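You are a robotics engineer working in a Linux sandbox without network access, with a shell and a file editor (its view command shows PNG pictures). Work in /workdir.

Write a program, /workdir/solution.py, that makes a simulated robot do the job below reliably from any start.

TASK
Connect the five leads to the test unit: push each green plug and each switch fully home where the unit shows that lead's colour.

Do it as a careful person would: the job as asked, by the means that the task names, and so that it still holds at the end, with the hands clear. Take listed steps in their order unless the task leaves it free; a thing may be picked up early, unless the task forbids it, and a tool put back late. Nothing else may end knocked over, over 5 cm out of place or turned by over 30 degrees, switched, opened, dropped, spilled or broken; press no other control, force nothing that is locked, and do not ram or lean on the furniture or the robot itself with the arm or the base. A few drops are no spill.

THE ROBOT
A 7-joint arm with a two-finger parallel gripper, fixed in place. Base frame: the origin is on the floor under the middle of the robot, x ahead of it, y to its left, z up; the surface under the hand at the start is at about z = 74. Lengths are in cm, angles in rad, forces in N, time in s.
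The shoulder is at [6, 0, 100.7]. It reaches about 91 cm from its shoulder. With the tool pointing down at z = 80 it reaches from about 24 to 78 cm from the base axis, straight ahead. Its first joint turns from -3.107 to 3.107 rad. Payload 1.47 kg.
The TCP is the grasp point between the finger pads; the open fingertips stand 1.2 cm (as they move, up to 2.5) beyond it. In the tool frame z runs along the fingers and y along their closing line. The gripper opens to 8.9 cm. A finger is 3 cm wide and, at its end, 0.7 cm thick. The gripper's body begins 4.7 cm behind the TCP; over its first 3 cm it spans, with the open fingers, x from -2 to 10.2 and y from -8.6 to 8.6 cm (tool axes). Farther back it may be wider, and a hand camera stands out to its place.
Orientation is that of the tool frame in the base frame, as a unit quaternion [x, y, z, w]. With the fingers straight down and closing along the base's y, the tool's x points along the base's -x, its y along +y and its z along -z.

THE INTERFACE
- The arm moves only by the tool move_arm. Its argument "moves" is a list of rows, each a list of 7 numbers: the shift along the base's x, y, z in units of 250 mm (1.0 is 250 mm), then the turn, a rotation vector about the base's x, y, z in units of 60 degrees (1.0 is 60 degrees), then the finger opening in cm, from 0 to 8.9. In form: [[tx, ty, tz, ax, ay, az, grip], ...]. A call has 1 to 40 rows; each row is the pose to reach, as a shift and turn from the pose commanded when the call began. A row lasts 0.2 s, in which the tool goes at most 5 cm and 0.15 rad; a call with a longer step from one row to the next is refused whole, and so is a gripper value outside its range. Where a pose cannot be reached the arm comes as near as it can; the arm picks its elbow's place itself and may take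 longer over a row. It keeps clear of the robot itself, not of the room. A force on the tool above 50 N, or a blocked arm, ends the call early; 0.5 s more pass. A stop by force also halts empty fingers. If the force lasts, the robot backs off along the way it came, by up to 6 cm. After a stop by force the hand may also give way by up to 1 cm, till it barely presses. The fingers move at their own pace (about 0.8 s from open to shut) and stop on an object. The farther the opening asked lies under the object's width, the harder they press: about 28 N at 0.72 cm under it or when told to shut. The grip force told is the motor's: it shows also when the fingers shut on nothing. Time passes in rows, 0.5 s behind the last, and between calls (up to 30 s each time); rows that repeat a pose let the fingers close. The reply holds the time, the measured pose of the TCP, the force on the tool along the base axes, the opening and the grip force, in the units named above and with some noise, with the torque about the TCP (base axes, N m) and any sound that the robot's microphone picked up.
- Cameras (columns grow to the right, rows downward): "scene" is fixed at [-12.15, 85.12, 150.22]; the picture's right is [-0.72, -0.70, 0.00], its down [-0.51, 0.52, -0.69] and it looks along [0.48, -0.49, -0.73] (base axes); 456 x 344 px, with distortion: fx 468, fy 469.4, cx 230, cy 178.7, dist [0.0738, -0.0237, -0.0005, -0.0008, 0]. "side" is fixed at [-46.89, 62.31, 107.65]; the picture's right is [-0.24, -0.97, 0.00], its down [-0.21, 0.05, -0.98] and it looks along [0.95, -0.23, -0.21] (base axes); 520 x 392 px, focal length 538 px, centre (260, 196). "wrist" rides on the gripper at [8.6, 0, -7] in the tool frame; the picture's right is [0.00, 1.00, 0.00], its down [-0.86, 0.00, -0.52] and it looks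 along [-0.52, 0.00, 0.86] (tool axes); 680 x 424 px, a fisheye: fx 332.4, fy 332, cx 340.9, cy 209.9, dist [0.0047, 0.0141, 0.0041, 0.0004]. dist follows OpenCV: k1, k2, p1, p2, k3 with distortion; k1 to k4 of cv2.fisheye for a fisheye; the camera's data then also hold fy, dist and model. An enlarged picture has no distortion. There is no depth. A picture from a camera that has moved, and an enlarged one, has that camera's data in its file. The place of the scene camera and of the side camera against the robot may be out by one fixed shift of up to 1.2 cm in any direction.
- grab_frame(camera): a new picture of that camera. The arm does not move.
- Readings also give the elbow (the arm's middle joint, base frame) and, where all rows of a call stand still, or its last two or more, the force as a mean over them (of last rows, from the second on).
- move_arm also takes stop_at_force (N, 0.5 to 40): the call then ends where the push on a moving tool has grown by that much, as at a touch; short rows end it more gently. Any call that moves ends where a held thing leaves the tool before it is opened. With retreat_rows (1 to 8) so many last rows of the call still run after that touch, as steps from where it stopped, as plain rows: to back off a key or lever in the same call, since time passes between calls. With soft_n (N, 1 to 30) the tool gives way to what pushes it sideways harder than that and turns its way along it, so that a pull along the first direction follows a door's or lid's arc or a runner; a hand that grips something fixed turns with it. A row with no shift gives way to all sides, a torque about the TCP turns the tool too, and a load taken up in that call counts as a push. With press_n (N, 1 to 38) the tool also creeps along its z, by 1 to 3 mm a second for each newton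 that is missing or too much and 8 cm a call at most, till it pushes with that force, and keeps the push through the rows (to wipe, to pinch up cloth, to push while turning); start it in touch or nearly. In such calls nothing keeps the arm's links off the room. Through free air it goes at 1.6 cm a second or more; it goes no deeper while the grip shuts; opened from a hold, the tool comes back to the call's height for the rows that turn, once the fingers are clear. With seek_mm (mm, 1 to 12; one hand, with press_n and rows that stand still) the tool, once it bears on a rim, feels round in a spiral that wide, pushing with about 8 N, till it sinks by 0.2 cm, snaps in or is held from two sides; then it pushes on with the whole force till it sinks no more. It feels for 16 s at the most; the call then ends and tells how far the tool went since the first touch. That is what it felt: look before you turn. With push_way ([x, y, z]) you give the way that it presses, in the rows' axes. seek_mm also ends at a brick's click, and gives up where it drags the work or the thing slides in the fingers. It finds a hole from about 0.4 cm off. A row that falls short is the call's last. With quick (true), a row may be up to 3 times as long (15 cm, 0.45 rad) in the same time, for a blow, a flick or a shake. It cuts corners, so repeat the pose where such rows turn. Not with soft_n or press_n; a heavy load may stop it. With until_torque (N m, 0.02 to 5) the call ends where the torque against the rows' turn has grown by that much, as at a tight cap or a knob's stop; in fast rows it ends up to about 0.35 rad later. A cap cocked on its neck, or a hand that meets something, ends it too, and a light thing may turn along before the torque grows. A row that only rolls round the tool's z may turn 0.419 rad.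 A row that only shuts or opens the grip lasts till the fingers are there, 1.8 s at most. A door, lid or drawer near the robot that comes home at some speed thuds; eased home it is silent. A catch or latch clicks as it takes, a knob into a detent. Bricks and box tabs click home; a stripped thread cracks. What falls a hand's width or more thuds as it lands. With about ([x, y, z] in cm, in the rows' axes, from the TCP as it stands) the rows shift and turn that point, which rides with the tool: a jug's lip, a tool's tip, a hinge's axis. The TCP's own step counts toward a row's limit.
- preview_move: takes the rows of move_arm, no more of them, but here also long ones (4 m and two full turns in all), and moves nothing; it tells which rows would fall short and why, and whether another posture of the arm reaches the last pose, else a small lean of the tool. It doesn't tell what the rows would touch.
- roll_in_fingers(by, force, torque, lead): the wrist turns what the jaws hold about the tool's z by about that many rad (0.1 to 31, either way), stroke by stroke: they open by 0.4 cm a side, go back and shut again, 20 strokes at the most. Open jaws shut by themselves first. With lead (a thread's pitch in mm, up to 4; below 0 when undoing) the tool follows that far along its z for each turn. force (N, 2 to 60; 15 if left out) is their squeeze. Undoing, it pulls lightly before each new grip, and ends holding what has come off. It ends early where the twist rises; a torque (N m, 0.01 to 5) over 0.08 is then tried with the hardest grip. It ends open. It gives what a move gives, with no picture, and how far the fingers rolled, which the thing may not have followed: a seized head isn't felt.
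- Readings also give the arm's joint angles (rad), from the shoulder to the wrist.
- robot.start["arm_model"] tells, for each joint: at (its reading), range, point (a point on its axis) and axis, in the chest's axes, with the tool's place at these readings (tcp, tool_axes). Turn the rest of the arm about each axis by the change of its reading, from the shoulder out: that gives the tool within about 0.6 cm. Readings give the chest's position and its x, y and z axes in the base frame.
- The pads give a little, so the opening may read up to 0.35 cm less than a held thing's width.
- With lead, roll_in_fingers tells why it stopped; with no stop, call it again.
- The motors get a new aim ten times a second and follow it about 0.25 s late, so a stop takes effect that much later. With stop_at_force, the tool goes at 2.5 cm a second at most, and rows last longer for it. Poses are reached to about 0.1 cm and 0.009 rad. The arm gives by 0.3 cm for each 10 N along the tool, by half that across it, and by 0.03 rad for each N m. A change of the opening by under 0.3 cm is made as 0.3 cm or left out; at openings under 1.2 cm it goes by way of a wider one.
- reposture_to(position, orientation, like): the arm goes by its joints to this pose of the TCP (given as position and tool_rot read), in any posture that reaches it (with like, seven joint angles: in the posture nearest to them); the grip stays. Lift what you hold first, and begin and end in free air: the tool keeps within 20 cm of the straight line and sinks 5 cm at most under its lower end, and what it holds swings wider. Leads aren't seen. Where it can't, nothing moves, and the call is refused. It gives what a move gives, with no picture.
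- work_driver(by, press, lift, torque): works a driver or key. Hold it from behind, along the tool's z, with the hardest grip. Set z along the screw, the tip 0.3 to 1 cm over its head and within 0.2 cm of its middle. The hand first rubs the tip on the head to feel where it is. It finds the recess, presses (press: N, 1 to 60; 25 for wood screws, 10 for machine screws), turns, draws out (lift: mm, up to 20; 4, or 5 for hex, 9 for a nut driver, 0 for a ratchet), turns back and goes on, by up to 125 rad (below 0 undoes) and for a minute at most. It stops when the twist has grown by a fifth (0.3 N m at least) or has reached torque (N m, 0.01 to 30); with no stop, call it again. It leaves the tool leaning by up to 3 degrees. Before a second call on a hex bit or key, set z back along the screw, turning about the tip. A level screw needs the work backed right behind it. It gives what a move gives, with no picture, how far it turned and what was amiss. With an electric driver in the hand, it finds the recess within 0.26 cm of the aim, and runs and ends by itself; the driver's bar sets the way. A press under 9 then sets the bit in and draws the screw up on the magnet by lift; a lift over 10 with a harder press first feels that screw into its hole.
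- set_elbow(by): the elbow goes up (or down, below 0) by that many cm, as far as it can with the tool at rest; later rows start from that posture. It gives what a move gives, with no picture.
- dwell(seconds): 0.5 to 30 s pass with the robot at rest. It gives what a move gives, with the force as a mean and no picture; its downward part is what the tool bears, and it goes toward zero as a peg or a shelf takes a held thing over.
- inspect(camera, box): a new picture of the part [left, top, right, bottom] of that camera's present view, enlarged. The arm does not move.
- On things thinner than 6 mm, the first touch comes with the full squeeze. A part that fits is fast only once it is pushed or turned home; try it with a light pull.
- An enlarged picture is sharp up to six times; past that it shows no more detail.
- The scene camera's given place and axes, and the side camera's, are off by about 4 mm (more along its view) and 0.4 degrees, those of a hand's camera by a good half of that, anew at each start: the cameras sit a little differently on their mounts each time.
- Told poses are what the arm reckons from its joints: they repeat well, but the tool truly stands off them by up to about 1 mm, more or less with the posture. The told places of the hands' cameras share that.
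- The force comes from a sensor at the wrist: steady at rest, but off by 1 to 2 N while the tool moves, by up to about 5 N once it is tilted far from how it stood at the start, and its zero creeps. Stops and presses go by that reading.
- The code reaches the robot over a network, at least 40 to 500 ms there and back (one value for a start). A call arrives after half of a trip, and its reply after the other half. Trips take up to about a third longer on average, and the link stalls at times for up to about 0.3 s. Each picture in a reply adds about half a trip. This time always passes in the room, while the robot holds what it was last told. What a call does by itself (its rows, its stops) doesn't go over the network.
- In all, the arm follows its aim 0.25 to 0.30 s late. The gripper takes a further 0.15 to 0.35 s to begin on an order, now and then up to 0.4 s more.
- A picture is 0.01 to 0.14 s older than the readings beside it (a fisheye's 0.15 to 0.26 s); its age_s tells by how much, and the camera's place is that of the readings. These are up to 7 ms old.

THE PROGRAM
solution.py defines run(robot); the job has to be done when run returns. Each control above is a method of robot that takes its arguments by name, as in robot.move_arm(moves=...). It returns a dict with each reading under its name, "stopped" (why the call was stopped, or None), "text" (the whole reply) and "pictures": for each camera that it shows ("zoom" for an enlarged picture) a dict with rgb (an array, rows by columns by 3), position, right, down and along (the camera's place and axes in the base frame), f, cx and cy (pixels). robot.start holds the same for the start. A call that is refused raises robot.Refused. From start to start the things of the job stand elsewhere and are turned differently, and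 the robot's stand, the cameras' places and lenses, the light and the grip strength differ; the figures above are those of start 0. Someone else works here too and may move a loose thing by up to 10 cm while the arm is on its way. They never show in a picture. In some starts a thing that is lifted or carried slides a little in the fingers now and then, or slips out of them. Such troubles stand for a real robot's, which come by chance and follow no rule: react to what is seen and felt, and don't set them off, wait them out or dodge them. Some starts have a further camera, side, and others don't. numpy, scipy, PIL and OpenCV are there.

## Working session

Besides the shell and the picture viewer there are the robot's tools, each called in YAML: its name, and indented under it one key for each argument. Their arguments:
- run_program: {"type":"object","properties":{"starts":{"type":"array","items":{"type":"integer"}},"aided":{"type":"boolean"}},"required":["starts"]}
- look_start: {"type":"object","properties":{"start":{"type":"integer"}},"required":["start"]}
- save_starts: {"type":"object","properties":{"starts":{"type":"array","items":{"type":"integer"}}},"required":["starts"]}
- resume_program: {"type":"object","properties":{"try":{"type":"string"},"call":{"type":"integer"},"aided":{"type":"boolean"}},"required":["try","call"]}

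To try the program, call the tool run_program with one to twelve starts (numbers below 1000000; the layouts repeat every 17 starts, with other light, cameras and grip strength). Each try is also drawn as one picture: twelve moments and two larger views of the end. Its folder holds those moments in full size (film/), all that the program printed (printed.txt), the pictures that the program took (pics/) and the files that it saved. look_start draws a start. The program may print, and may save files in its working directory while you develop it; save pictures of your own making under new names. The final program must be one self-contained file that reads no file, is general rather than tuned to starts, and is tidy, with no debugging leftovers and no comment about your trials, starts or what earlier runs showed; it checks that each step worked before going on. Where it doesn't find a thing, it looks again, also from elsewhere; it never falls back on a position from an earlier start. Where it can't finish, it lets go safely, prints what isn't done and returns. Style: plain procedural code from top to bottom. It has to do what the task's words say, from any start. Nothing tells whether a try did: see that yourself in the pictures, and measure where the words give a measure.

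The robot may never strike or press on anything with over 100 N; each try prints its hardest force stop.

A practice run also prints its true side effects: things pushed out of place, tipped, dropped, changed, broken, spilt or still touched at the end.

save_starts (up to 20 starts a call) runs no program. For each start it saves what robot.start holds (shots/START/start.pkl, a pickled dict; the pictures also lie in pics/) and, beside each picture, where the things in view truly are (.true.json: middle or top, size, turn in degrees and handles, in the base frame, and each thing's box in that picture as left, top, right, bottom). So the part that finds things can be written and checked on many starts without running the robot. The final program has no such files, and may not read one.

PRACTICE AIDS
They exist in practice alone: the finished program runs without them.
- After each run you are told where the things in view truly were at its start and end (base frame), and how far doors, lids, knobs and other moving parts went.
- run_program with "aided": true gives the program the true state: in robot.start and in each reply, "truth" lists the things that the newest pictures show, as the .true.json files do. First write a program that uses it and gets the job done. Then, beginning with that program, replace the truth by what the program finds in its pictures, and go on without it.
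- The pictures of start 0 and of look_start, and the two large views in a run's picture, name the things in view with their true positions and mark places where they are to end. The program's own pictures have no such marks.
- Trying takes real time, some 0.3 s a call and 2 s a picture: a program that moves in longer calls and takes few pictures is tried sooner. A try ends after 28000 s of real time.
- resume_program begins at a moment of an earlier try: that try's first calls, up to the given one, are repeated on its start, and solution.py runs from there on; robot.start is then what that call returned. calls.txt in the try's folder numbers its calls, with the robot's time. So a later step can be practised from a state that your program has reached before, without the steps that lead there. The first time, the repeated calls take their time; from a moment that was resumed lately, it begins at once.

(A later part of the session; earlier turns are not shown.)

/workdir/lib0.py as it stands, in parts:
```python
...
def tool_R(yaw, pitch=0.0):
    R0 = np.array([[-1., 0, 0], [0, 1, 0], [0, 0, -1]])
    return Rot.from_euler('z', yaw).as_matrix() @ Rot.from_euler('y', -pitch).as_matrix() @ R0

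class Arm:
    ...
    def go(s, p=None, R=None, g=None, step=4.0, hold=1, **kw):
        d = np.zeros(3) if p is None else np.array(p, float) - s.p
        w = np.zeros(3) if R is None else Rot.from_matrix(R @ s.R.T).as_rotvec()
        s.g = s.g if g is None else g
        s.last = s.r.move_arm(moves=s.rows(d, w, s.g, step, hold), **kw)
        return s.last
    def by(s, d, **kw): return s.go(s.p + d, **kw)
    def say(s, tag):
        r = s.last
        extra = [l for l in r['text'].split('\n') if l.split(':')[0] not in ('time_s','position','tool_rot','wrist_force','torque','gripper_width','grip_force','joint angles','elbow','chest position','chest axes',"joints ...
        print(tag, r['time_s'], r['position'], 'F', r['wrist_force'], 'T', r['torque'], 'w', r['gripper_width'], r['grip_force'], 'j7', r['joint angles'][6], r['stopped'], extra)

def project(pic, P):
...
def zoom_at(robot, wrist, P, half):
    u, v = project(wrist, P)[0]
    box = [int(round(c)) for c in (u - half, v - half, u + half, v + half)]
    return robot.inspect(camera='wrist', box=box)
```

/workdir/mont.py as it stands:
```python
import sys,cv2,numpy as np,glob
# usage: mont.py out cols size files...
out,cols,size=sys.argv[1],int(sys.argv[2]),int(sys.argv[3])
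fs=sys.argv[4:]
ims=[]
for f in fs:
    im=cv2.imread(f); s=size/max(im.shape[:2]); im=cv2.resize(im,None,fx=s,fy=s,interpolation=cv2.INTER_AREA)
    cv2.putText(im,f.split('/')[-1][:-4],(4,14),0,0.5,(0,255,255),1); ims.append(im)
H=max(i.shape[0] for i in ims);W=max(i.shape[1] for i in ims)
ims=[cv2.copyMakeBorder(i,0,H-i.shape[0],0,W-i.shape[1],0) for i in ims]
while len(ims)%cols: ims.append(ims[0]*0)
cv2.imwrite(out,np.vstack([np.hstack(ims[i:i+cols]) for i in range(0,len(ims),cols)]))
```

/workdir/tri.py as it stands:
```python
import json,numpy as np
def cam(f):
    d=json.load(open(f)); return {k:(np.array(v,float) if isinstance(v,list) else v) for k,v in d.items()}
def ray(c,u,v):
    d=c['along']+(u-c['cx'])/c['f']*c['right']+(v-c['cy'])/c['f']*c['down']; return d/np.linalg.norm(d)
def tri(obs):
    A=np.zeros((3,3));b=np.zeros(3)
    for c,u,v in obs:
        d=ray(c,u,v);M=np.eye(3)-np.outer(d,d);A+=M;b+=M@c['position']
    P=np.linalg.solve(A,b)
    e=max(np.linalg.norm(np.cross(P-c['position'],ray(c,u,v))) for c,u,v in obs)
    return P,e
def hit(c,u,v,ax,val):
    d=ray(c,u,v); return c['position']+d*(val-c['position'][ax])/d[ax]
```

```bash
cd /workdir && cat lib0.py > solution.py; cat >> solution.py <<'EOF'

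def run(robot):
    a = Arm(robot)
    out = []
    def zoom(box=[286, 270, 396, 380]):
        r = robot.inspect(camera='wrist', box=box); out.append((a.last, r))
        print([(t['name'], t['centre'], t.get('yaw'), t.get('tilt'), t.get('foot_top_z')) for t in r['truth'] if t['name'] in ('orange lead plug', 'orange lead switch')])
    c, h = np.array([54.5, 5.0]), math.radians(1)
    d = np.array([math.cos(h), math.sin(h)])
    p = c - 0.0 * d
    a.go([*p, 82], tool_R(h), g=3.0); a.go([*p, 76.7], step=2); a.go([*p, 76.7], tool_R(h)); a.say('down')
    a.go(g=0.0, hold=4); a.say('grip')
    a.go([*p, 80.0], step=1); a.say('lift')
    a.go([56.0, 7.55, 79.95], tool_R(0), step=1); a.go([56.0, 7.55, 79.95], tool_R(0), hold=3); a.say('before')
    zoom()
    for dy, dz in [(0.3, 0), (0.2, 0), (0.1, 0), (-0.3, 0), (-0.2, 0), (-0.1, 0), (0, 0.3), (0, 0.2), (0, 0.1), (0, -0.3), (0, -0.2), (0, -0.1), (0, 0)]:
        P = [57.7, 7.55 + dy, 79.95 + dz]
        a.go(P, tool_R(0)); a.go(P, tool_R(0)); a.go(P, tool_R(0))
        a.by([1.5, 0, 0], step=0.1, stop_at_force=4); a.last['stopped'] = None; a.last['text'] = ''; a.say('probe %.1f %.1f' % (dy, dz))
        if (dy, dz) != (0, 0): a.go([57.7, a.p[1], a.p[2]], step=0.3)
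    zoom()
    for k in range(14):
        a.by([0.15, 0, 0], step=0.1, hold=3); a.say('push')
        if abs(a.last['wrist_force'][0]) > 38: break
    zoom()
    a.go(g=3.0, hold=4); a.say('open')
    a.by([-1, 0, 4]); a.say('up')
    out.append((a.last, robot.grab_frame(camera='wrist')))
    zoom([266, 170, 416, 320])
    pickle.dump(out, open('out.pkl', 'wb'))
EOF
```

```text
(no output)
```

run_program:
  starts: [3]
  aided: true

```text
start 3: the program ran to its end; ended at 131 s after 92 calls; force stops 0; side effects: none; picture: runs/005_start3/film.png
truly, at the start (base frame, cm): white test lead middle [38.7, 19.7, 74.3]; white lead plug middle [48.7, 27.1, 74.7], turned -66.0 degrees; white lead switch middle [51.8, 22.9, 74.5], turned -66.0 degrees; red test lead middle [39.3, 11.8, 74.3]; red lead plug middle [50.7, 16.9, 74.7], turned -78.0 degrees; red lead switch middle [52.7, 12.2, 74.5], turned -78.0 degrees; orange test lead middle [42.3, 2.1, 74.3]; orange lead plug middle [54.5, 5.0, 74.7], turned -89.0 degrees; orange lead switch middle [55.7, 0.0, 74.5], turned -89.0 degrees; blue test lead middle [37.2, -6.7, 74.3]; blue lead plug middle [49.3, -3.8, 74.7], turned -88.0 degrees; blue lead switch middle [50.5, -8.7, 74.5], turned -88.0 degrees; yellow test lead middle [44.3, -26.8, 74.3]; yellow lead plug middle [55.0, -20.4, 74.7], turned -71.0 degrees; yellow lead switch middle [57.6, -24.8, 74.5], turned -71.0 degrees; yellow tray middle [56.5, 42.5, 75.2], turned -90.0 degrees
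truly, at the end (base frame, cm): white test lead middle [38.7, 19.7, 74.3]; white lead plug middle [48.7, 27.1, 74.7], turned -66.0 degrees; white lead switch middle [51.8, 22.9, 74.5], turned -66.0 degrees; red test lead middle [39.3, 11.8, 74.3]; red lead plug middle [50.7, 16.9, 74.7], turned -78.0 degrees; red lead switch middle [52.7, 12.2, 74.5], turned -78.0 degrees; orange test lead middle [44.9, 5.5, 75.0]; orange lead plug middle [58.8, 7.5, 77.8], turned -90.0 degrees; orange lead switch middle [55.9, 0.0, 74.5], turned -93.0 degrees; blue test lead middle [37.2, -6.7, 74.3]; blue lead plug middle [49.3, -3.8, 74.7], turned -88.0 degrees; blue lead switch middle [50.5, -8.7, 74.5], turned -88.0 degrees; yellow test lead middle [44.3, -26.8, 74.3]; yellow lead plug middle [55.0, -20.4, 74.7], turned -71.0 degrees; yellow lead switch middle [57.6, -24.8, 74.5], turned -71.0 degrees; yellow tray middle [56.5, 42.5, 75.2], turned -90.0 degrees
, -93.0, 90, [74.0, 75.0])]
push 103.2 [58.27, 7.53, 79.9] F [-1.0, -2.2, -1.0] T [-0.08, 0.14, -0.06] w 1.41 27.5 j7 -2.391 None ['mean force: [-1.01, -2.2, -0.95]']
push 104.9 [58.32, 7.52, 79.91] F [-5.6, -2.2, 0.5] T [-0.09, 0.14, -0.06] w 1.41 28.0 j7 -2.396 None ['mean force: [-5.58, -2.32, 0.48]']
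push 106.6 [58.32, 7.52, 79.91] F [-9.6, -3.4, 3.6] T [-0.08, 0.16, -0.08] w 1.41 28.1 j7 -2.396 None ['mean force: [-9.62, -3.39, 3.57]']
push 108.3 [58.32, 7.53, 79.92] F [-11.9, -4.2, 4.7] T [-0.08, 0.17, -0.09] w 1.41 27.9 j7 -2.398 None ['mean force: [-11.94, -4.09, 4.58]']
push 110.1 [58.33, 7.55, 79.89] F [-16.5, -5.4, 6.3] T [-0.12, 0.22, -0.1] w 1.41 28.1 j7 -2.4 None ['mean force: [-16.42, -5.43, 6.32]']
push 111.8 [58.34, 7.54, 79.88] F [-18.7, -5.0, 7.0] T [-0.11, 0.26, -0.08] w 1.41 27.6 j7 -2.403 None ['mean force: [-18.77, -5.04, 7.0]']
push 113.5 [58.35, 7.55, 79.88] F [-20.4, -5.4, 6.3] T [-0.09, 0.29, -0.08] w 1.41 27.8 j7 -2.405 None ['mean force: [-20.38, -5.4, 6.36]']
push 115.2 [58.63, 7.57, 79.69] F [-17.1, -3.9, 2.4] T [-0.06, 0.3, -0.1] w 1.44 27.9 j7 -2.405 None ['mean force: [-17.18, -3.86, 2.39]']
push 116.9 [58.79, 7.56, 79.67] F [-18.0, -4.1, 3.1] T [-0.04, 0.25, -0.11] w 1.41 28.4 j7 -2.407 None ['mean force: [-17.74, -3.96, 2.92]']
push 118.7 [58.83, 7.56, 79.68] F [-18.2, -4.0, 2.1] T [-0.05, 0.32, -0.11] w 1.41 27.8 j7 -2.409 None ['mean force: [-18.35, -4.07, 2.21]']
push 120.4 [59.01, 7.56, 79.65] F [-17.9, -3.9, 2.7] T [-0.11, 0.36, -0.1] w 1.41 28.3 j7 -2.41 None ['mean force: [-18.05, -3.96, 2.67]', 'heard: snap']
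push 122.1 [59.03, 7.55, 79.66] F [-20.3, -4.8, 3.7] T [-0.11, 0.41, -0.07] w 1.41 27.9 j7 -2.412 None ['mean force: [-20.3, -4.7, 3.81]']
push 123.8 [59.04, 7.54, 79.66] F [-25.3, -4.7, 5.5] T [-0.19, 0.45, -0.05] w 1.41 27.8 j7 -2.416 None ['mean force: [-25.33, -4.78, 5.48]']
push 125.5 [59.06, 7.54, 79.65] F [-27.6, -5.2, 6.2] T [-0.22, 0.55, -0.03] w 1.41 28.1 j7 -2.419 None ['mean force: [-27.54, -5.2, 6.19]']
[('orange lead plug', [58.8, 7.5, 77.8], -90.0, 94, [76.9, 78.7]), ('orange lead switch', [55.9, 0.0, 74.5], -93.0, 90, [74.0, 75.0])]
open 129.0 [59.04, 7.56, 79.66] F [0.5, 0.4, 0.1] T [-0.08, 0.05, 0.0] w 2.96 0.2 j7 -2.417 None ['mean force: [0.33, 0.36, 0.08]']
up 130.3 [59.32, 7.64, 83.95] F [0.0, 0.4, 0.5] T [-0.05, -0.02, 0.0] w 2.96 0.1 j7 -2.431 None []
[('orange lead plug', [58.8, 7.5, 77.8], -90.0, 94, [76.9, 78.7]), ('orange lead switch', [55.9, 0.0, 74.5], -93.0, 90, [74.0, 75.0])]
```

```bash
cd /workdir; R=$(ls -d runs/* | tail -1); cat $R/printed.txt | cut -c1-200 | head -22; python3 mont.py tmp/a.png 3 500 $R/pics/*zoom.png $(ls $R/pics/*wrist.png | tail -1)
```

```text
down 4.9 [54.59, 4.99, 76.67] F [-0.2, 0.0, 0.3] T [-0.02, -0.04, 0.01] w 2.96 0.0 j7 -2.409 None []
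grip 7.2 [54.59, 4.99, 76.67] F [-0.4, 0.0, 0.4] T [-0.01, -0.07, 0.0] w 1.41 28.0 j7 -2.409 None ['mean force: [-0.25, 0.04, 0.38]']
lift 8.9 [54.42, 4.99, 80.02] F [-0.1, -0.1, 0.1] T [0.02, -0.03, 0.01] w 1.41 28.6 j7 -2.452 None []
before 12.2 [55.99, 7.6, 79.96] F [0.3, -0.2, -0.4] T [0.02, 0.03, 0.0] w 1.41 27.8 j7 -2.4 None ['mean force: [0.15, -0.26, -0.43]']
[('orange lead plug', [55.9, 7.6, 78.0], -90.0, 90, [77.3, 78.7]), ('orange lead switch', [55.7, 0.0, 74.5], -88.0, 90, [74.0, 75.0])]
probe 0.3 0.0 18.0 [58.15, 7.82, 79.95] F [-0.2, 0.1, 0.0] T [-0.02, 0.02, -0.01] w 1.41 28.1 j7 -2.41 None ['']
probe 0.2 0.0 24.8 [58.24, 7.59, 79.94] F [-0.1, -2.0, -0.1] T [-0.07, 0.01, -0.05] w 1.41 28.1 j7 -2.414 None ['']
probe 0.1 0.0 32.0 [58.32, 7.56, 79.94] F [-0.3, -0.6, -0.3] T [0.05, -0.01, -0.01] w 1.41 27.4 j7 -2.409 None ['']
probe -0.3 0.0 39.1 [58.17, 7.3, 79.94] F [-0.6, 0.4, -0.4] T [-0.05, -0.05, 0.02] w 1.41 28.0 j7 -2.405 None ['']
probe -0.2 0.0 46.0 [58.03, 7.32, 79.87] F [0.1, 0.2, 0.0] T [-0.02, 0.0, 0.0] w 1.44 28.1 j7 -2.4 None ['']
probe -0.1 0.0 52.5 [58.1, 7.48, 79.87] F [-0.3, -0.2, -0.2] T [0.02, -0.03, 0.0] w 1.41 28.2 j7 -2.407 None ['']
probe 0.0 0.3 59.5 [58.16, 7.55, 80.1] F [-0.2, 0.1, -0.1] T [-0.01, 0.01, -0.01] w 1.41 27.6 j7 -2.41 None ['']
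probe 0.0 0.2 66.9 [58.33, 7.59, 80.07] F [0.4, 0.3, -0.3] T [-0.01, 0.1, 0.01] w 1.41 27.4 j7 -2.405 None ['']
probe 0.0 0.1 73.7 [58.12, 7.52, 80.03] F [0.9, 0.4, 0.1] T [-0.01, 0.01, 0.01] w 1.41 27.6 j7 -2.396 None ['']
probe 0.0 -0.3 80.7 [58.14, 7.6, 79.56] F [-0.2, 0.5, -0.2] T [-0.08, 0.01, 0.01] w 1.41 27.7 j7 -2.391 None ['']
probe 0.0 -0.2 87.8 [58.15, 7.63, 79.76] F [-0.8, 0.4, -0.1] T [-0.06, 0.02, 0.02] w 1.41 27.7 j7 -2.395 None ['']
probe 0.0 -0.1 94.3 [58.07, 7.51, 79.84] F [0.4, 0.6, -0.1] T [-0.04, 0.0, 0.0] w 1.41 27.9 j7 -2.388 None ['']
probe 0.0 0.0 101.2 [58.27, 7.51, 79.89] F [0.6, -0.5, -0.5] T [-0.03, 0.08, -0.02] w 1.41 28.2 j7 -2.393 None ['']
[('orange lead plug', [58.2, 7.5, 77.9], -90.0, 91, [77.1, 78.8]), ('orange lead switch', [55.9, 0.0, 74.5], -93.0, 90, [74.0, 75.0])]
push 103.2 [58.27, 7.53, 79.9] F [-1.0, -2.2, -1.0] T [-0.08, 0.14, -0.06] w 1.41 27.5 j7 -2.391 None ['mean force: [-1.01, -2.2, -0.95]']
push 104.9 [58.32, 7.52, 79.91] F [-5.6, -2.2, 0.5] T [-0.09, 0.14, -0.06] w 1.41 28.0 j7 -2.396 None ['mean force: [-5.58, -2.32, 0.48]']
push 106.6 [58.32, 7.52, 79.91] F [-9.6, -3.4, 3.6] T [-0.08, 0.16, -0.08] w 1.41 28.1 j7 -2.396 None ['mean force: [-9.62, -3.39, 3.57]']
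```

View /workdir/tmp/a.png

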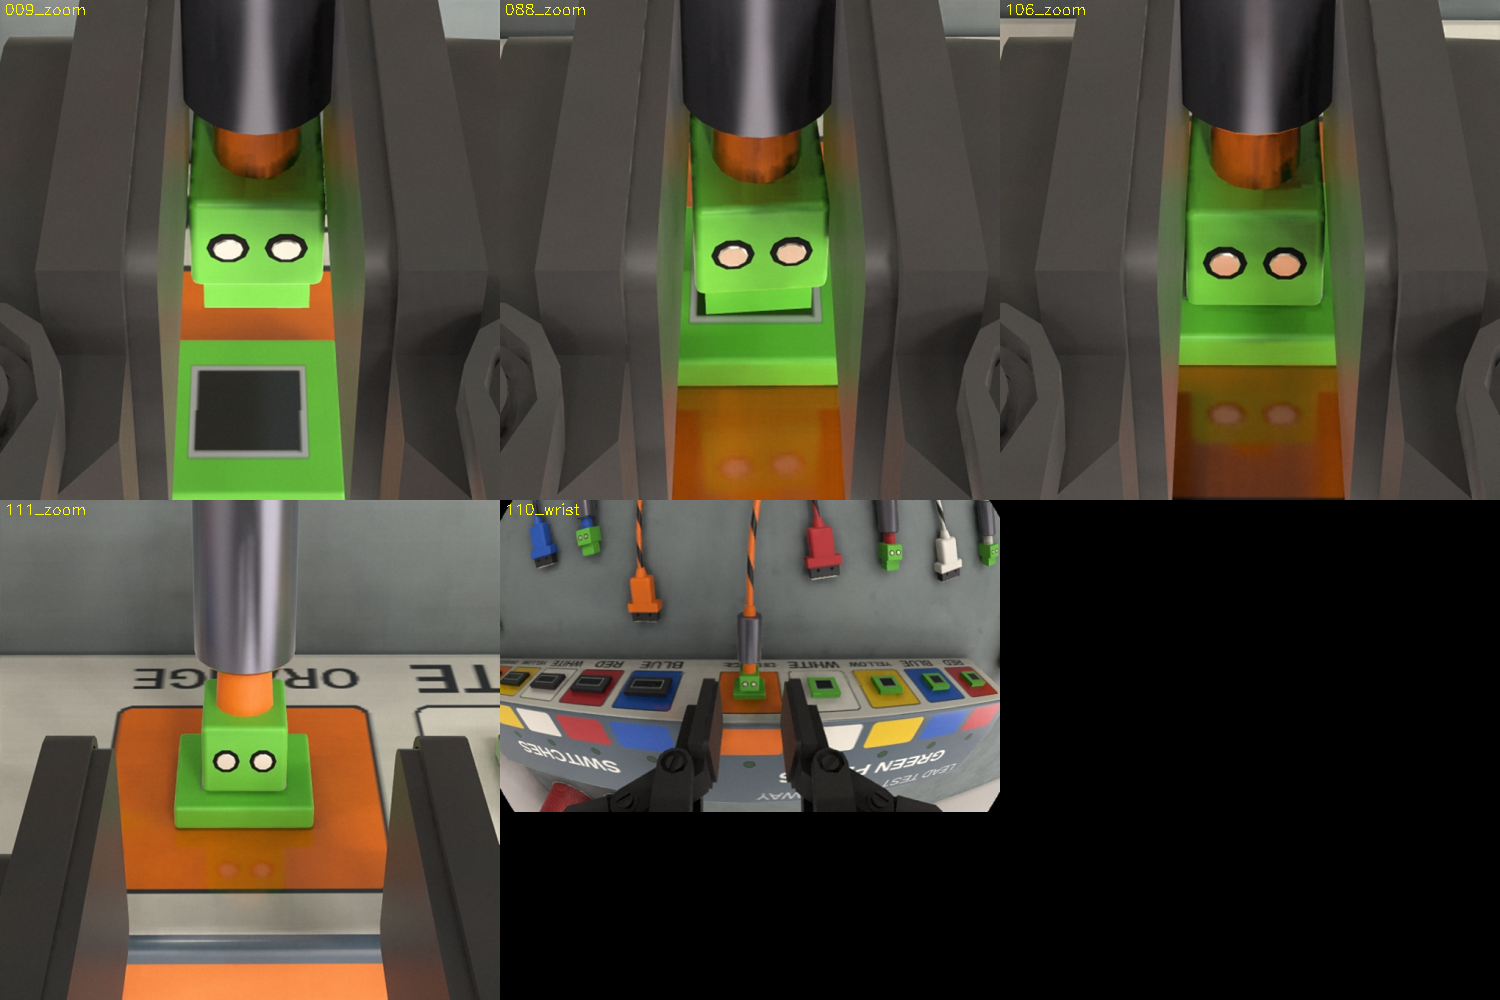

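```bash
cd /workdir && cat > util.py <<'EOF'
import json,numpy as np,cv2,glob,pickle
from lib0 import project
def load(f):
    f=f.replace('.png','').replace('.json','')
    d=json.load(open(f+'.json')); d={k:(np.array(v,float) if isinstance(v,list) else v) for k,v in d.items()}
    d['rgb']=cv2.imread(f+'.png')[...,::-1].copy(); return d
def rect(pic,O,A,B,a,b,res):
    aa=np.arange(a[0],a[1],res);bb=np.arange(b[0],b[1],res)
    P=np.array(O)+aa[None,:,None]*np.array(A)+bb[:,None,None]*np.array(B)
    uv=project(pic,P.reshape(-1,3)).reshape(len(bb),len(aa),2).astype(np.float32)
    return cv2.remap(pic['rgb'],uv[...,0],uv[...,1],cv2.INTER_CUBIC)
def grid(im,a,b,res,step=1):
    im=im.copy()
    for x in np.arange(np.ceil(a[0]),a[1],step):
        u=int(round((x-a[0])/res)); cv2.line(im,(u,0),(u,14 if x%5==0 else 6),(0,255,255),1)
        if x%5==0: cv2.putText(im,'%g'%x,(u+2,22),0,0.4,(0,255,255),1)
    for x in np.arange(np.ceil(b[0]),b[1],step):
        u=int(round((x-b[0])/res)); cv2.line(im,(0,u),(8,u),(0,255,255),1);cv2.putText(im,'%g'%x,(10,u+4),0,0.35,(0,255,255),1)
    return im
def save(f,im): cv2.imwrite(f,im[...,::-1])
EOF
python3 -c "
from util import *
R='runs/003_start3/pics/'
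a=(-29,29);res=0.035
ims=[]
for n in ['004','014','002']:
    p=load(R+n+'_wrist'); b=(-8,1)
    ims.append(grid(rect(p,[61.7,4.0,74],[0,-1,0],[0,0,-1],a,b,res),a,b,res))
for n in ['014_wrist','002_wrist','000_scene']:
    p=load(R+n); b=(-12,1)
    ims.append(grid(rect(p,[61.7,4.0,81],[0,-1,0],[-1,0,0],a,b,res),a,b,res))
save('tmp/a.png',np.vstack(ims))"
```

```text
(no output)
```

View /workdir/tmp/a.png

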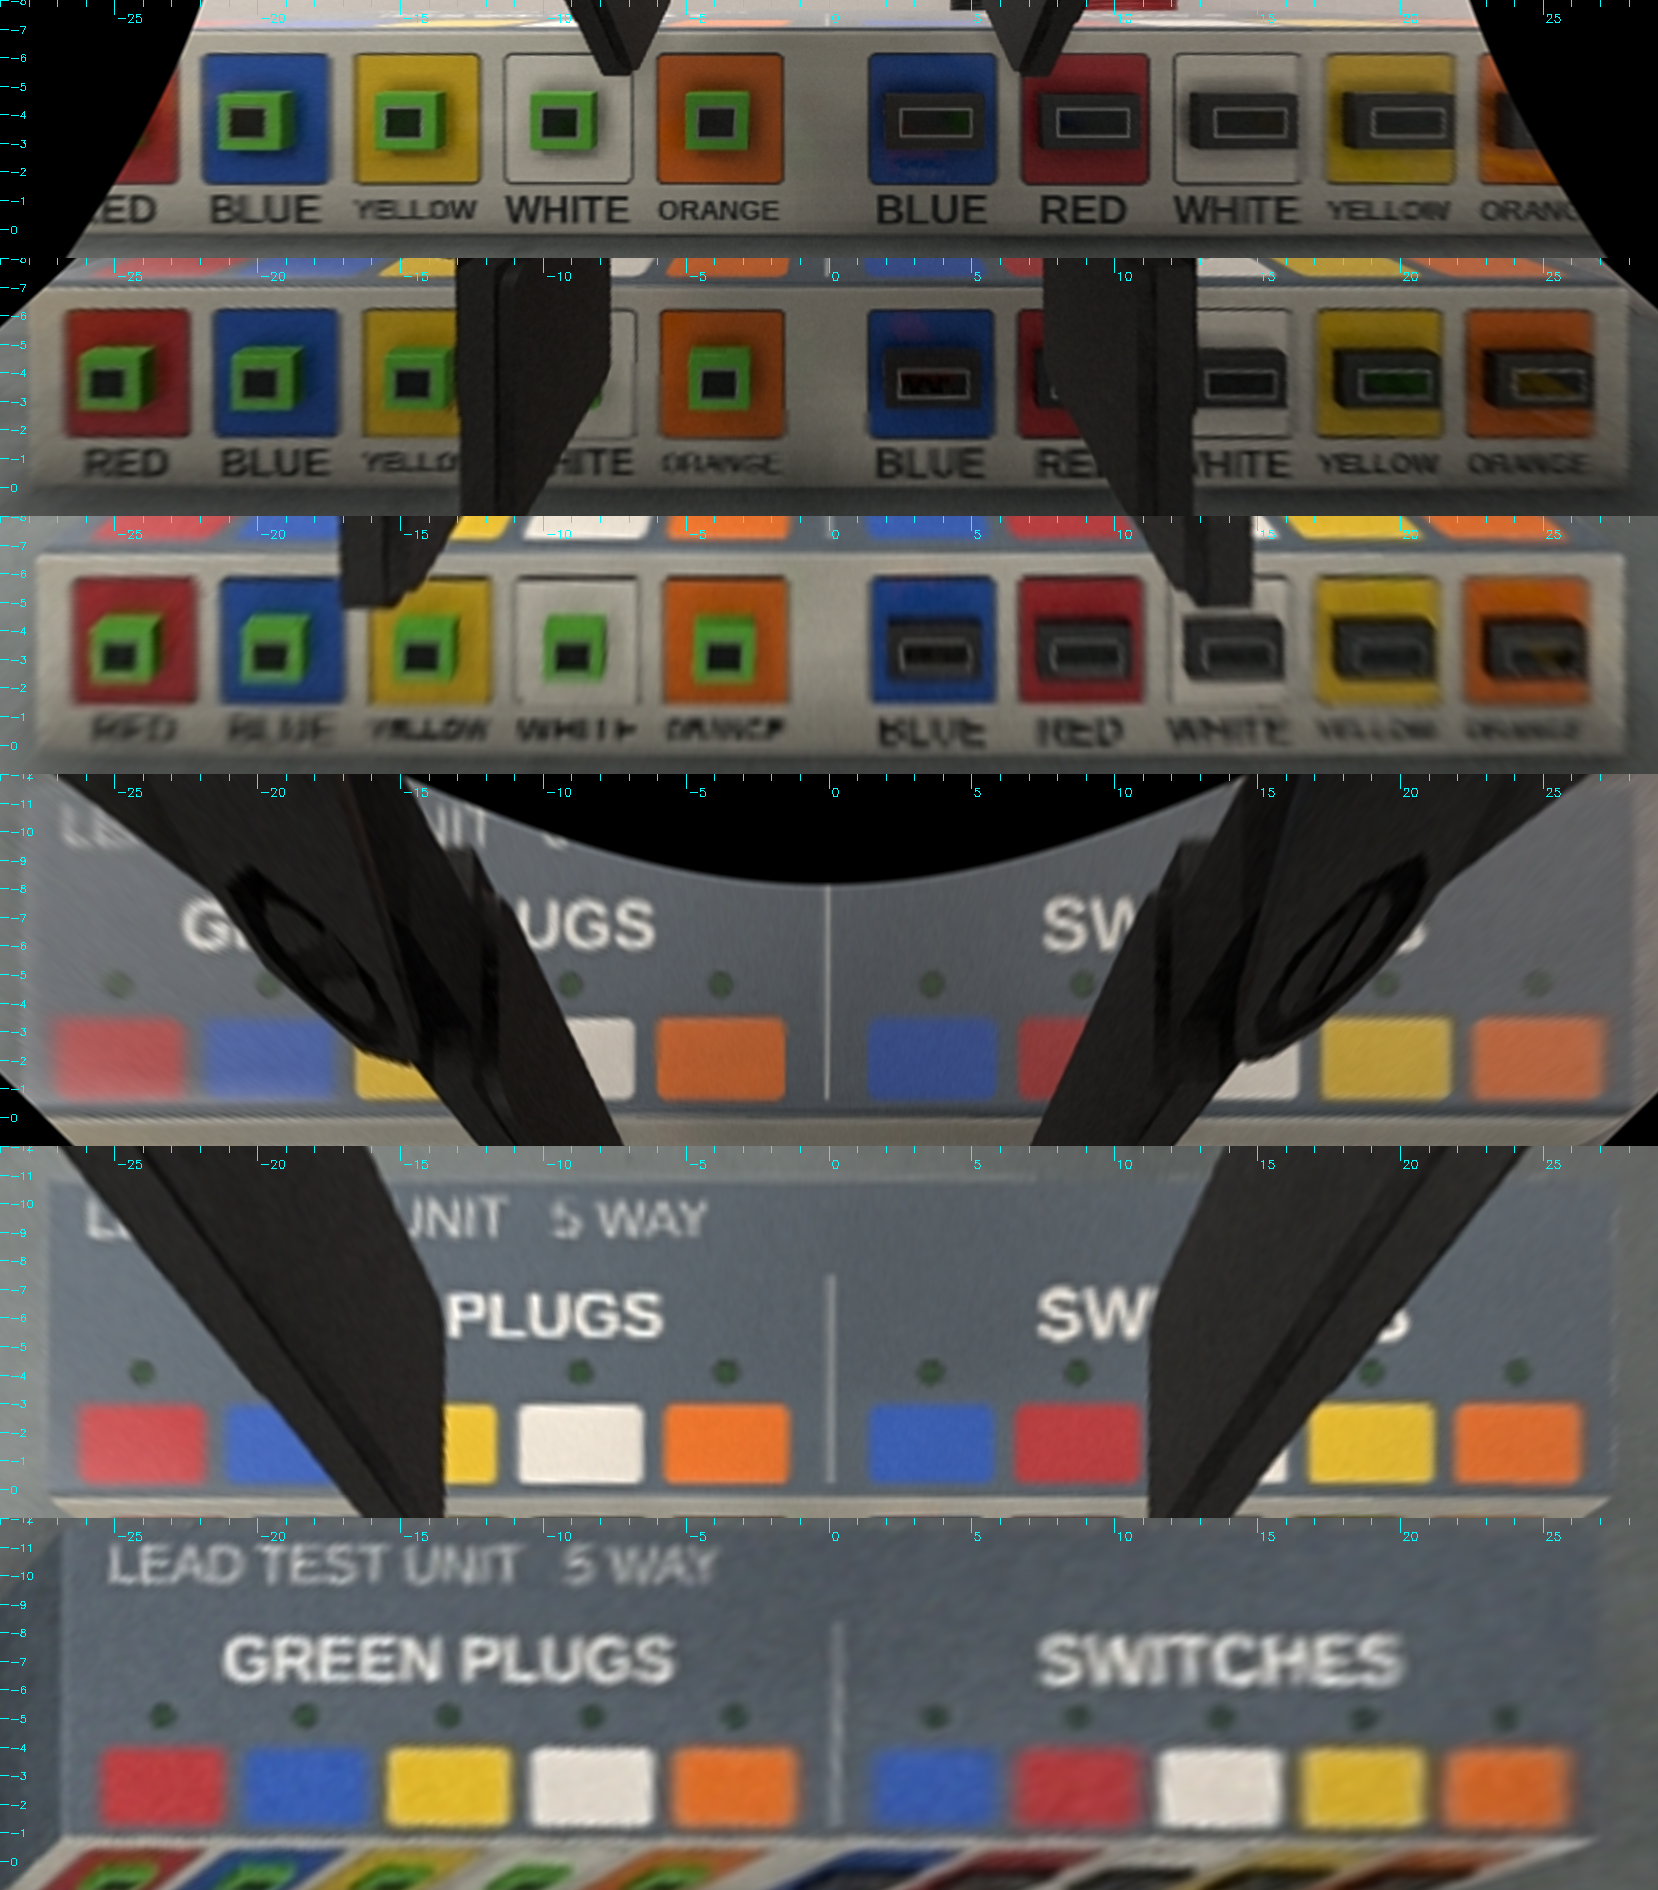

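```bash
cd /workdir && cat lib0.py > solution.py; cat >> solution.py <<'EOF'

def run(robot):
    a = Arm(robot)
    out = []
    def zoom(tag, box):
        r = robot.inspect(camera='wrist', box=box); out.append((tag, a.last, r))
    def go2(p, R, **k):
        a.go(p, R, **k); a.go(p, R, hold=2)
    a.go([54, 20, 86], tool_R(0))
    for y in [28.2, 23.0, 17.9, 12.7, 7.55, 0.1, -5.0, -10.2, -15.3, -20.4]:
        go2([55.5, y, 80], tool_R(0)); a.say('sock'); zoom('sock', [286, 270, 396, 380])
    for p, yaw, pit in [([54.5, 5, 79], 0, 0), ([52, 5, 80], 0, 0), ([58, 5, 81], 0, 0), ([55.5, 2, 80], 0, 0), ([55.5, 8, 80], 0, 0), ([55.5, 5, 80], -0.8, 0), ([55.5, 5, 80], -1.5, 0)]:
        go2(p, tool_R(yaw, pit))
        r = robot.grab_frame(camera='wrist'); w = r['pictures']['wrist']
        out.append(('plug', a.last, zoom_at(robot, w, [54.5, 5, 74.7], 70)))
        out.append(('switch', a.last, zoom_at(robot, w, [55.7, 0, 74.5], 55)))
    c, h = np.array([55.7, 0.0]), math.radians(1)
    d = np.array([math.cos(h), math.sin(h)])
    p = c - 1.2 * d
    a.go([*p, 82], tool_R(h), g=3.0); go2([*p, 76.7], tool_R(h), step=2); a.say('down')
    zoom('down', [256, 190, 426, 360])
    a.go(g=0.0, hold=4); a.say('grip')
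    zoom('grip', [256, 190, 426, 360])
    a.go([*p, 80.0], step=1); a.say('lift')
    go2([55.0, 0.1, 80.15], tool_R(0), step=1)
    zoom('before', [256, 210, 426, 380])
    zoom('before', [286, 270, 396, 380])
    go2([57.3, 0.1, 80.15], tool_R(0), step=1)
    zoom('near', [286, 270, 396, 380])
    a.by([1.5, 0, 0], step=0.1, stop_at_force=3); a.say('touch')
    a.go(hold=3, press_n=30, push_way=[1, 0, 0], seek_mm=3); a.say('seek')
    print([(t['name'], t['centre'], t.get('yaw'), t.get('tilt'), t.get('foot_top_z')) for t in out[-1][2]['truth'] if t['name'] == 'orange lead switch'])
    zoom('in', [286, 270, 396, 380])
    print([(t['name'], t['centre'], t.get('yaw'), t.get('tilt'), t.get('foot_top_z')) for t in out[-1][2]['truth'] if t['name'] == 'orange lead switch'])
    a.go(g=3.0, hold=4); a.say('open')
    a.by([-1, 0, 4]); a.say('up')
    zoom('after', [266, 170, 416, 320])
    print([(t['name'], t['centre'], t.get('yaw'), t.get('tilt'), t.get('foot_top_z')) for t in out[-1][2]['truth'] if t['name'] == 'orange lead switch'])
    pickle.dump(out, open('out.pkl', 'wb'))
EOF
```

```text
(no output)
```

run_program:
  starts: [3]
  aided: true

```text
start 3: the program ran to its end; ended at 91 s after 86 calls; force stops 0; side effects: none; picture: runs/006_start3/film.png
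truly, at the start (base frame, cm): white test lead middle [38.7, 19.7, 74.3]; white lead plug middle [48.7, 27.1, 74.7], turned -66.0 degrees; white lead switch middle [51.8, 22.9, 74.5], turned -66.0 degrees; red test lead middle [39.3, 11.8, 74.3]; red lead plug middle [50.7, 16.9, 74.7], turned -78.0 degrees; red lead switch middle [52.7, 12.2, 74.5], turned -78.0 degrees; orange test lead middle [42.3, 2.1, 74.3]; orange lead plug middle [54.5, 5.0, 74.7], turned -89.0 degrees; orange lead switch middle [55.7, 0.0, 74.5], turned -89.0 degrees; blue test lead middle [37.2, -6.7, 74.3]; blue lead plug middle [49.3, -3.8, 74.7], turned -88.0 degrees; blue lead switch middle [50.5, -8.7, 74.5], turned -88.0 degrees; yellow test lead middle [44.3, -26.8, 74.3]; yellow lead plug middle [55.0, -20.4, 74.7], turned -71.0 degrees; yellow lead switch middle [57.6, -24.8, 74.5], turned -71.0 degrees; yellow tray middle [56.5, 42.5, 75.2], turned -90.0 degrees
truly, at the end (base frame, cm): white test lead middle [38.7, 19.7, 74.3]; white lead plug middle [48.7, 27.1, 74.7], turned -66.0 degrees; white lead switch middle [51.8, 22.9, 74.5], turned -66.0 degrees; red test lead middle [39.3, 11.8, 74.3]; red lead plug middle [50.7, 16.9, 74.7], turned -78.0 degrees; red lead switch middle [52.7, 12.2, 74.5], turned -78.0 degrees; orange test lead middle [45.1, 0.7, 75.3]; orange lead plug middle [54.5, 5.0, 74.7], turned -89.0 degrees; orange lead switch middle [59.9, 0.5, 78.0], turned -90.0 degrees; blue test lead middle [37.2, -6.7, 74.3]; blue lead plug middle [49.3, -3.8, 74.7], turned -88.0 degrees; blue lead switch middle [50.5, -8.7, 74.5], turned -88.0 degrees; yellow test lead middle [44.3, -26.8, 74.3]; yellow lead plug middle [55.0, -20.4, 74.7], turned -71.0 degrees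; yellow lead switch middle [57.6, -24.8, 74.5], turned -71.0 degrees; black wire drum middle [94.5, -15.0, 78.0], turned 130.0 degrees
.0, 0.0] w 8.88 0.0 j7 -2.354 None ['mean force: [0.01, 0.05, -0.04]']
sock 16.7 [55.51, 7.55, 80.01] F [0.0, 0.1, -0.1] T [-0.03, 0.0, 0.0] w 8.88 0.2 j7 -2.459 None ['mean force: [-0.01, 0.04, -0.06]']
sock 19.6 [55.52, 0.12, 80.02] F [0.0, 0.5, 0.0] T [-0.07, 0.0, 0.02] w 8.88 0.0 j7 -2.609 None ['mean force: [0.08, 0.53, 0.08]']
sock 22.6 [55.51, -4.95, 80.03] F [-0.2, 0.4, 0.2] T [-0.06, -0.03, -0.01] w 8.88 0.1 j7 -2.704 None ['mean force: [-0.14, 0.36, 0.21]']
sock 25.5 [55.47, -10.2, 80.02] F [0.2, 0.3, -0.2] T [-0.04, 0.03, 0.0] w 8.88 0.0 j7 -2.815 None ['mean force: [0.3, 0.23, -0.07]']
sock 28.5 [55.54, -15.3, 80.03] F [-0.2, 0.0, 0.1] T [0.0, -0.03, -0.01] w 8.88 0.0 j7 -2.92 None ['mean force: [-0.02, 0.06, 0.06]']
sock 31.4 [55.53, -20.4, 79.96] F [0.1, 0.0, 0.2] T [0.0, 0.0, -0.01] w 8.88 0.1 j7 -3.012 None ['mean force: [0.07, 0.06, 0.16]']
down 65.5 [54.5, -0.08, 76.69] F [0.2, 0.1, 0.0] T [-0.02, 0.02, 0.01] w 2.96 0.0 j7 -2.573 None ['mean force: [0.26, 0.19, 0.1]']
grip 68.2 [54.5, -0.08, 76.69] F [0.2, 0.1, 0.1] T [-0.01, 0.03, 0.0] w 1.6 27.8 j7 -2.573 None ['mean force: [0.24, 0.14, 0.08]']
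lift 70.2 [54.49, -0.01, 80.05] F [0.2, 0.7, -0.1] T [-0.11, 0.02, 0.0] w 1.6 27.8 j7 -2.611 None []
touch 79.0 [57.93, 0.13, 80.16] F [-0.4, 0.1, -0.3] T [-0.04, 0.02, -0.01] w 1.6 27.5 j7 -2.604 stopped in row 9: the force on the tool changed by as much as was asked; the commanded pose now lies on the row's line, as far along as the tool got ["stopped in row 9: the force on the tool changed by as much as was asked; the commanded pose now lies on the row's line, as far along as the tool got"]
seek 87.2 [58.98, 0.55, 80.27] F [-1.4, 0.6, 0.7] T [-0.02, 0.06, 0.03] w 1.6 28.5 j7 -2.628 stopped in row 4: it sank and bears again, or is held from two sides; the commanded pose is now the measured one ['mean force: [-9.84, 0.09, 1.15]', 'the tool went since the first touch: [1.06, 0.41, 0.17]', 'heard: snap', 'stopped in row 4: it sank and bears again, or is held from two sides; the commanded pose is now the measured one']
[('orange lead switch', [58.5, 0.2, 78.0], -90.0, 90, [77.4, 78.5])]
[('orange lead switch', [59.9, 0.5, 78.0], -90.0, 88, [77.5, 78.6])]
open 89.7 [58.98, 0.55, 80.27] F [0.3, 0.2, 0.0] T [-0.04, 0.03, 0.01] w 3.01 0.0 j7 -2.628 None ['mean force: [0.02, 0.32, 0.26]']
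up 91.0 [57.99, 0.53, 84.23] F [0.3, 0.2, -0.2] T [-0.04, 0.03, 0.0] w 3.01 0.1 j7 -2.648 None []
[('orange lead switch', [59.9, 0.5, 78.0], -90.0, 88, [77.5, 78.6])]
```

```bash
cd /workdir; R=$(ls -d runs/* | tail -1); echo $R; python3 mont.py tmp/a.png 4 440 $(ls $R/pics/*zoom.png | tail -7) $(ls $R/pics/*zoom.png | head -6 | tail -1)
```

```text
runs/006_start3
```

View /workdir/tmp/a.png

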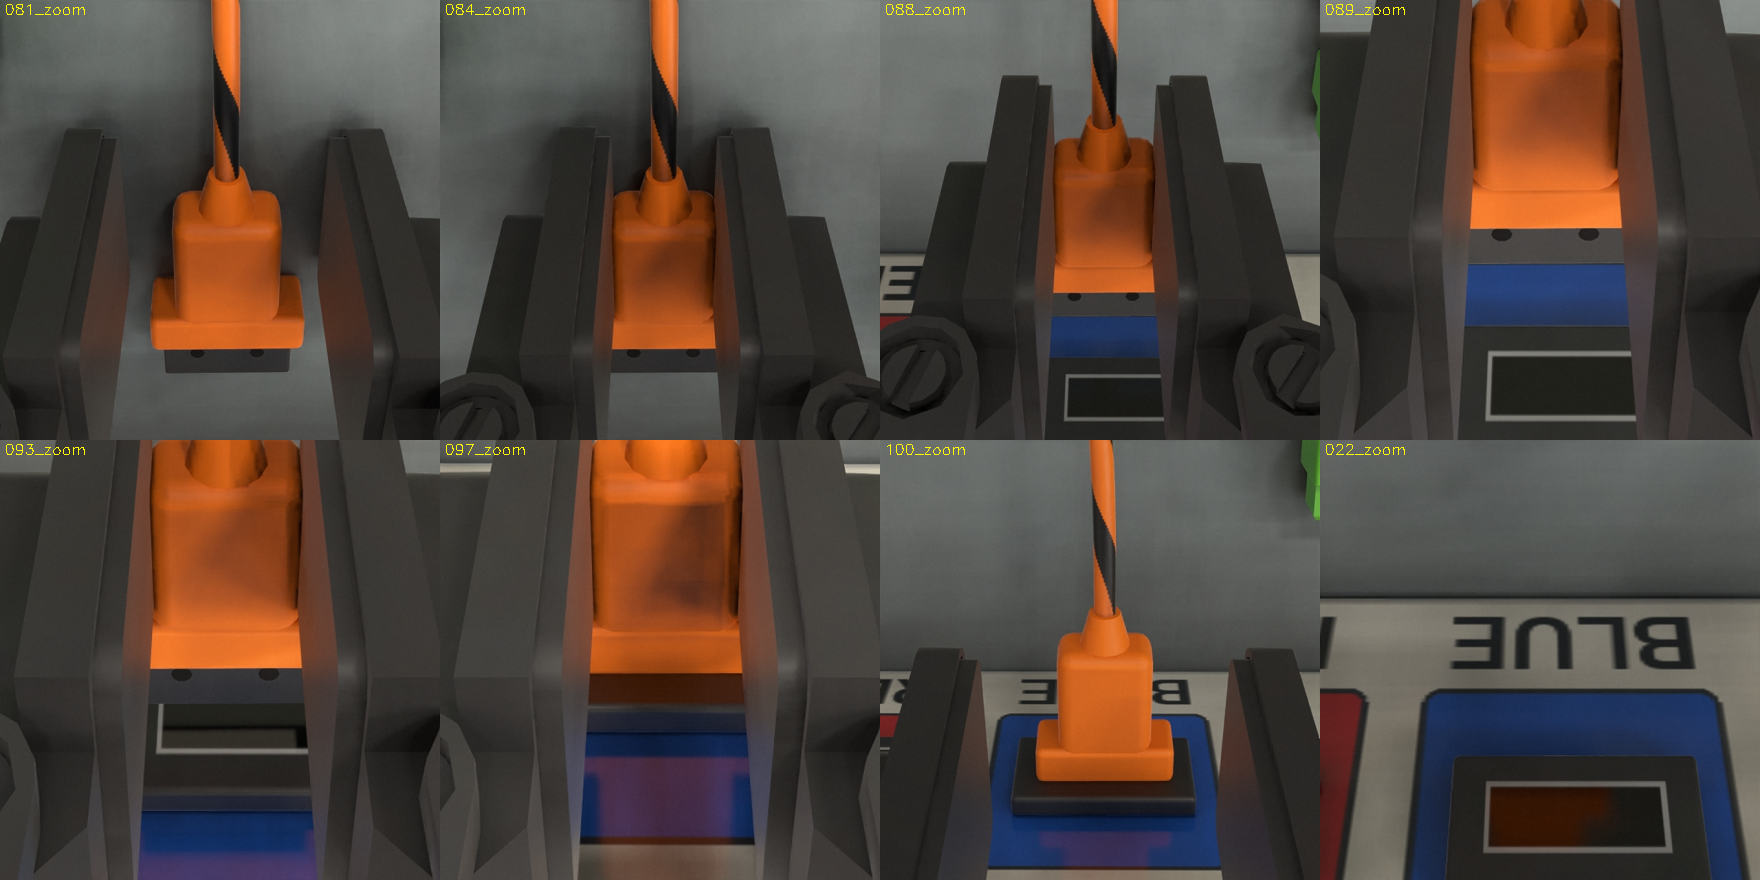

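```bash
cd /workdir && python3 -c "
from util import *
from tri import hit
from scipy.spatial.transform import Rotation as Rot
np.set_printoptions(precision=3,suppress=True)
out=pickle.load(open('runs/006_start3/out.pkl','rb'))
ims=[]
for tag,last,r in out[:10]:
    p=r['pictures']['zoom']
    R=Rot.from_quat(last['tool_rot']).as_matrix()
    print(last['position'],R.T@(p['position']-last['position']),R.T@p['along'],R.T@p['right'],p['f'],p['cx'],p['cy'])
    y=last['position'][1]
    a=(-2.5,2.5);b=(-5.2,-2.6);res=0.0125
    ims.append(grid(rect(p,[61.06,y,74],[0,1,0],[0,0,-1],a,b,res),a,b,res,0.5))
    cv2.putText(ims[-1],'%.2f'%y,(300,200),0,0.5,(255,255,0),1)
save('tmp/a.png',np.vstack([np.hstack(ims[:4]),np.hstack(ims[4:8]),np.hstack(ims[8:]+ims[8:])]))"
```

```text
[55.48, 28.14, 80.08] [ 8.59  0.08 -6.99] [-0.517  0.     0.856] [0. 1. 0.] 1774.0 339.4 -325.1
[55.54, 23.06, 79.98] [ 8.6   0.07 -6.99] [-0.516 -0.     0.856] [0. 1. 0.] 1774.0 339.4 -325.1
[55.52, 17.86, 80.01] [ 8.59  0.07 -7.  ] [-0.516  0.     0.856] [0. 1. 0.] 1774.0 339.4 -325.1
[55.53, 12.74, 79.98] [ 8.59  0.07 -7.01] [-0.516  0.     0.856] [0. 1. 0.] 1774.0 339.4 -325.1
[55.51, 7.55, 80.01] [ 8.58  0.08 -7.  ] [-0.517 -0.     0.856] [0. 1. 0.] 1774.0 339.4 -325.1
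[55.52, 0.12, 80.02] [ 8.6   0.06 -7.03] [-0.516 -0.     0.856] [0.    1.    0.001] 1774.0 339.4 -325.1
[55.51, -4.95, 80.03] [ 8.57  0.08 -7.03] [-0.516 -0.     0.856] [0. 1. 0.] 1774.0 339.4 -325.1
[55.47, -10.2, 80.02] [ 8.56  0.05 -7.  ] [-0.516 -0.     0.856] [0.    1.    0.001] 1774.0 339.4 -325.1
[55.54, -15.3, 80.03] [ 8.61  0.07 -6.99] [-0.517 -0.001  0.856] [0.    1.    0.001] 1774.0 339.4 -325.1
[55.53, -20.4, 79.96] [ 8.63  0.07 -6.99] [-0.516 -0.     0.856] [0.    1.    0.001] 1774.0 339.4 -325.1
```

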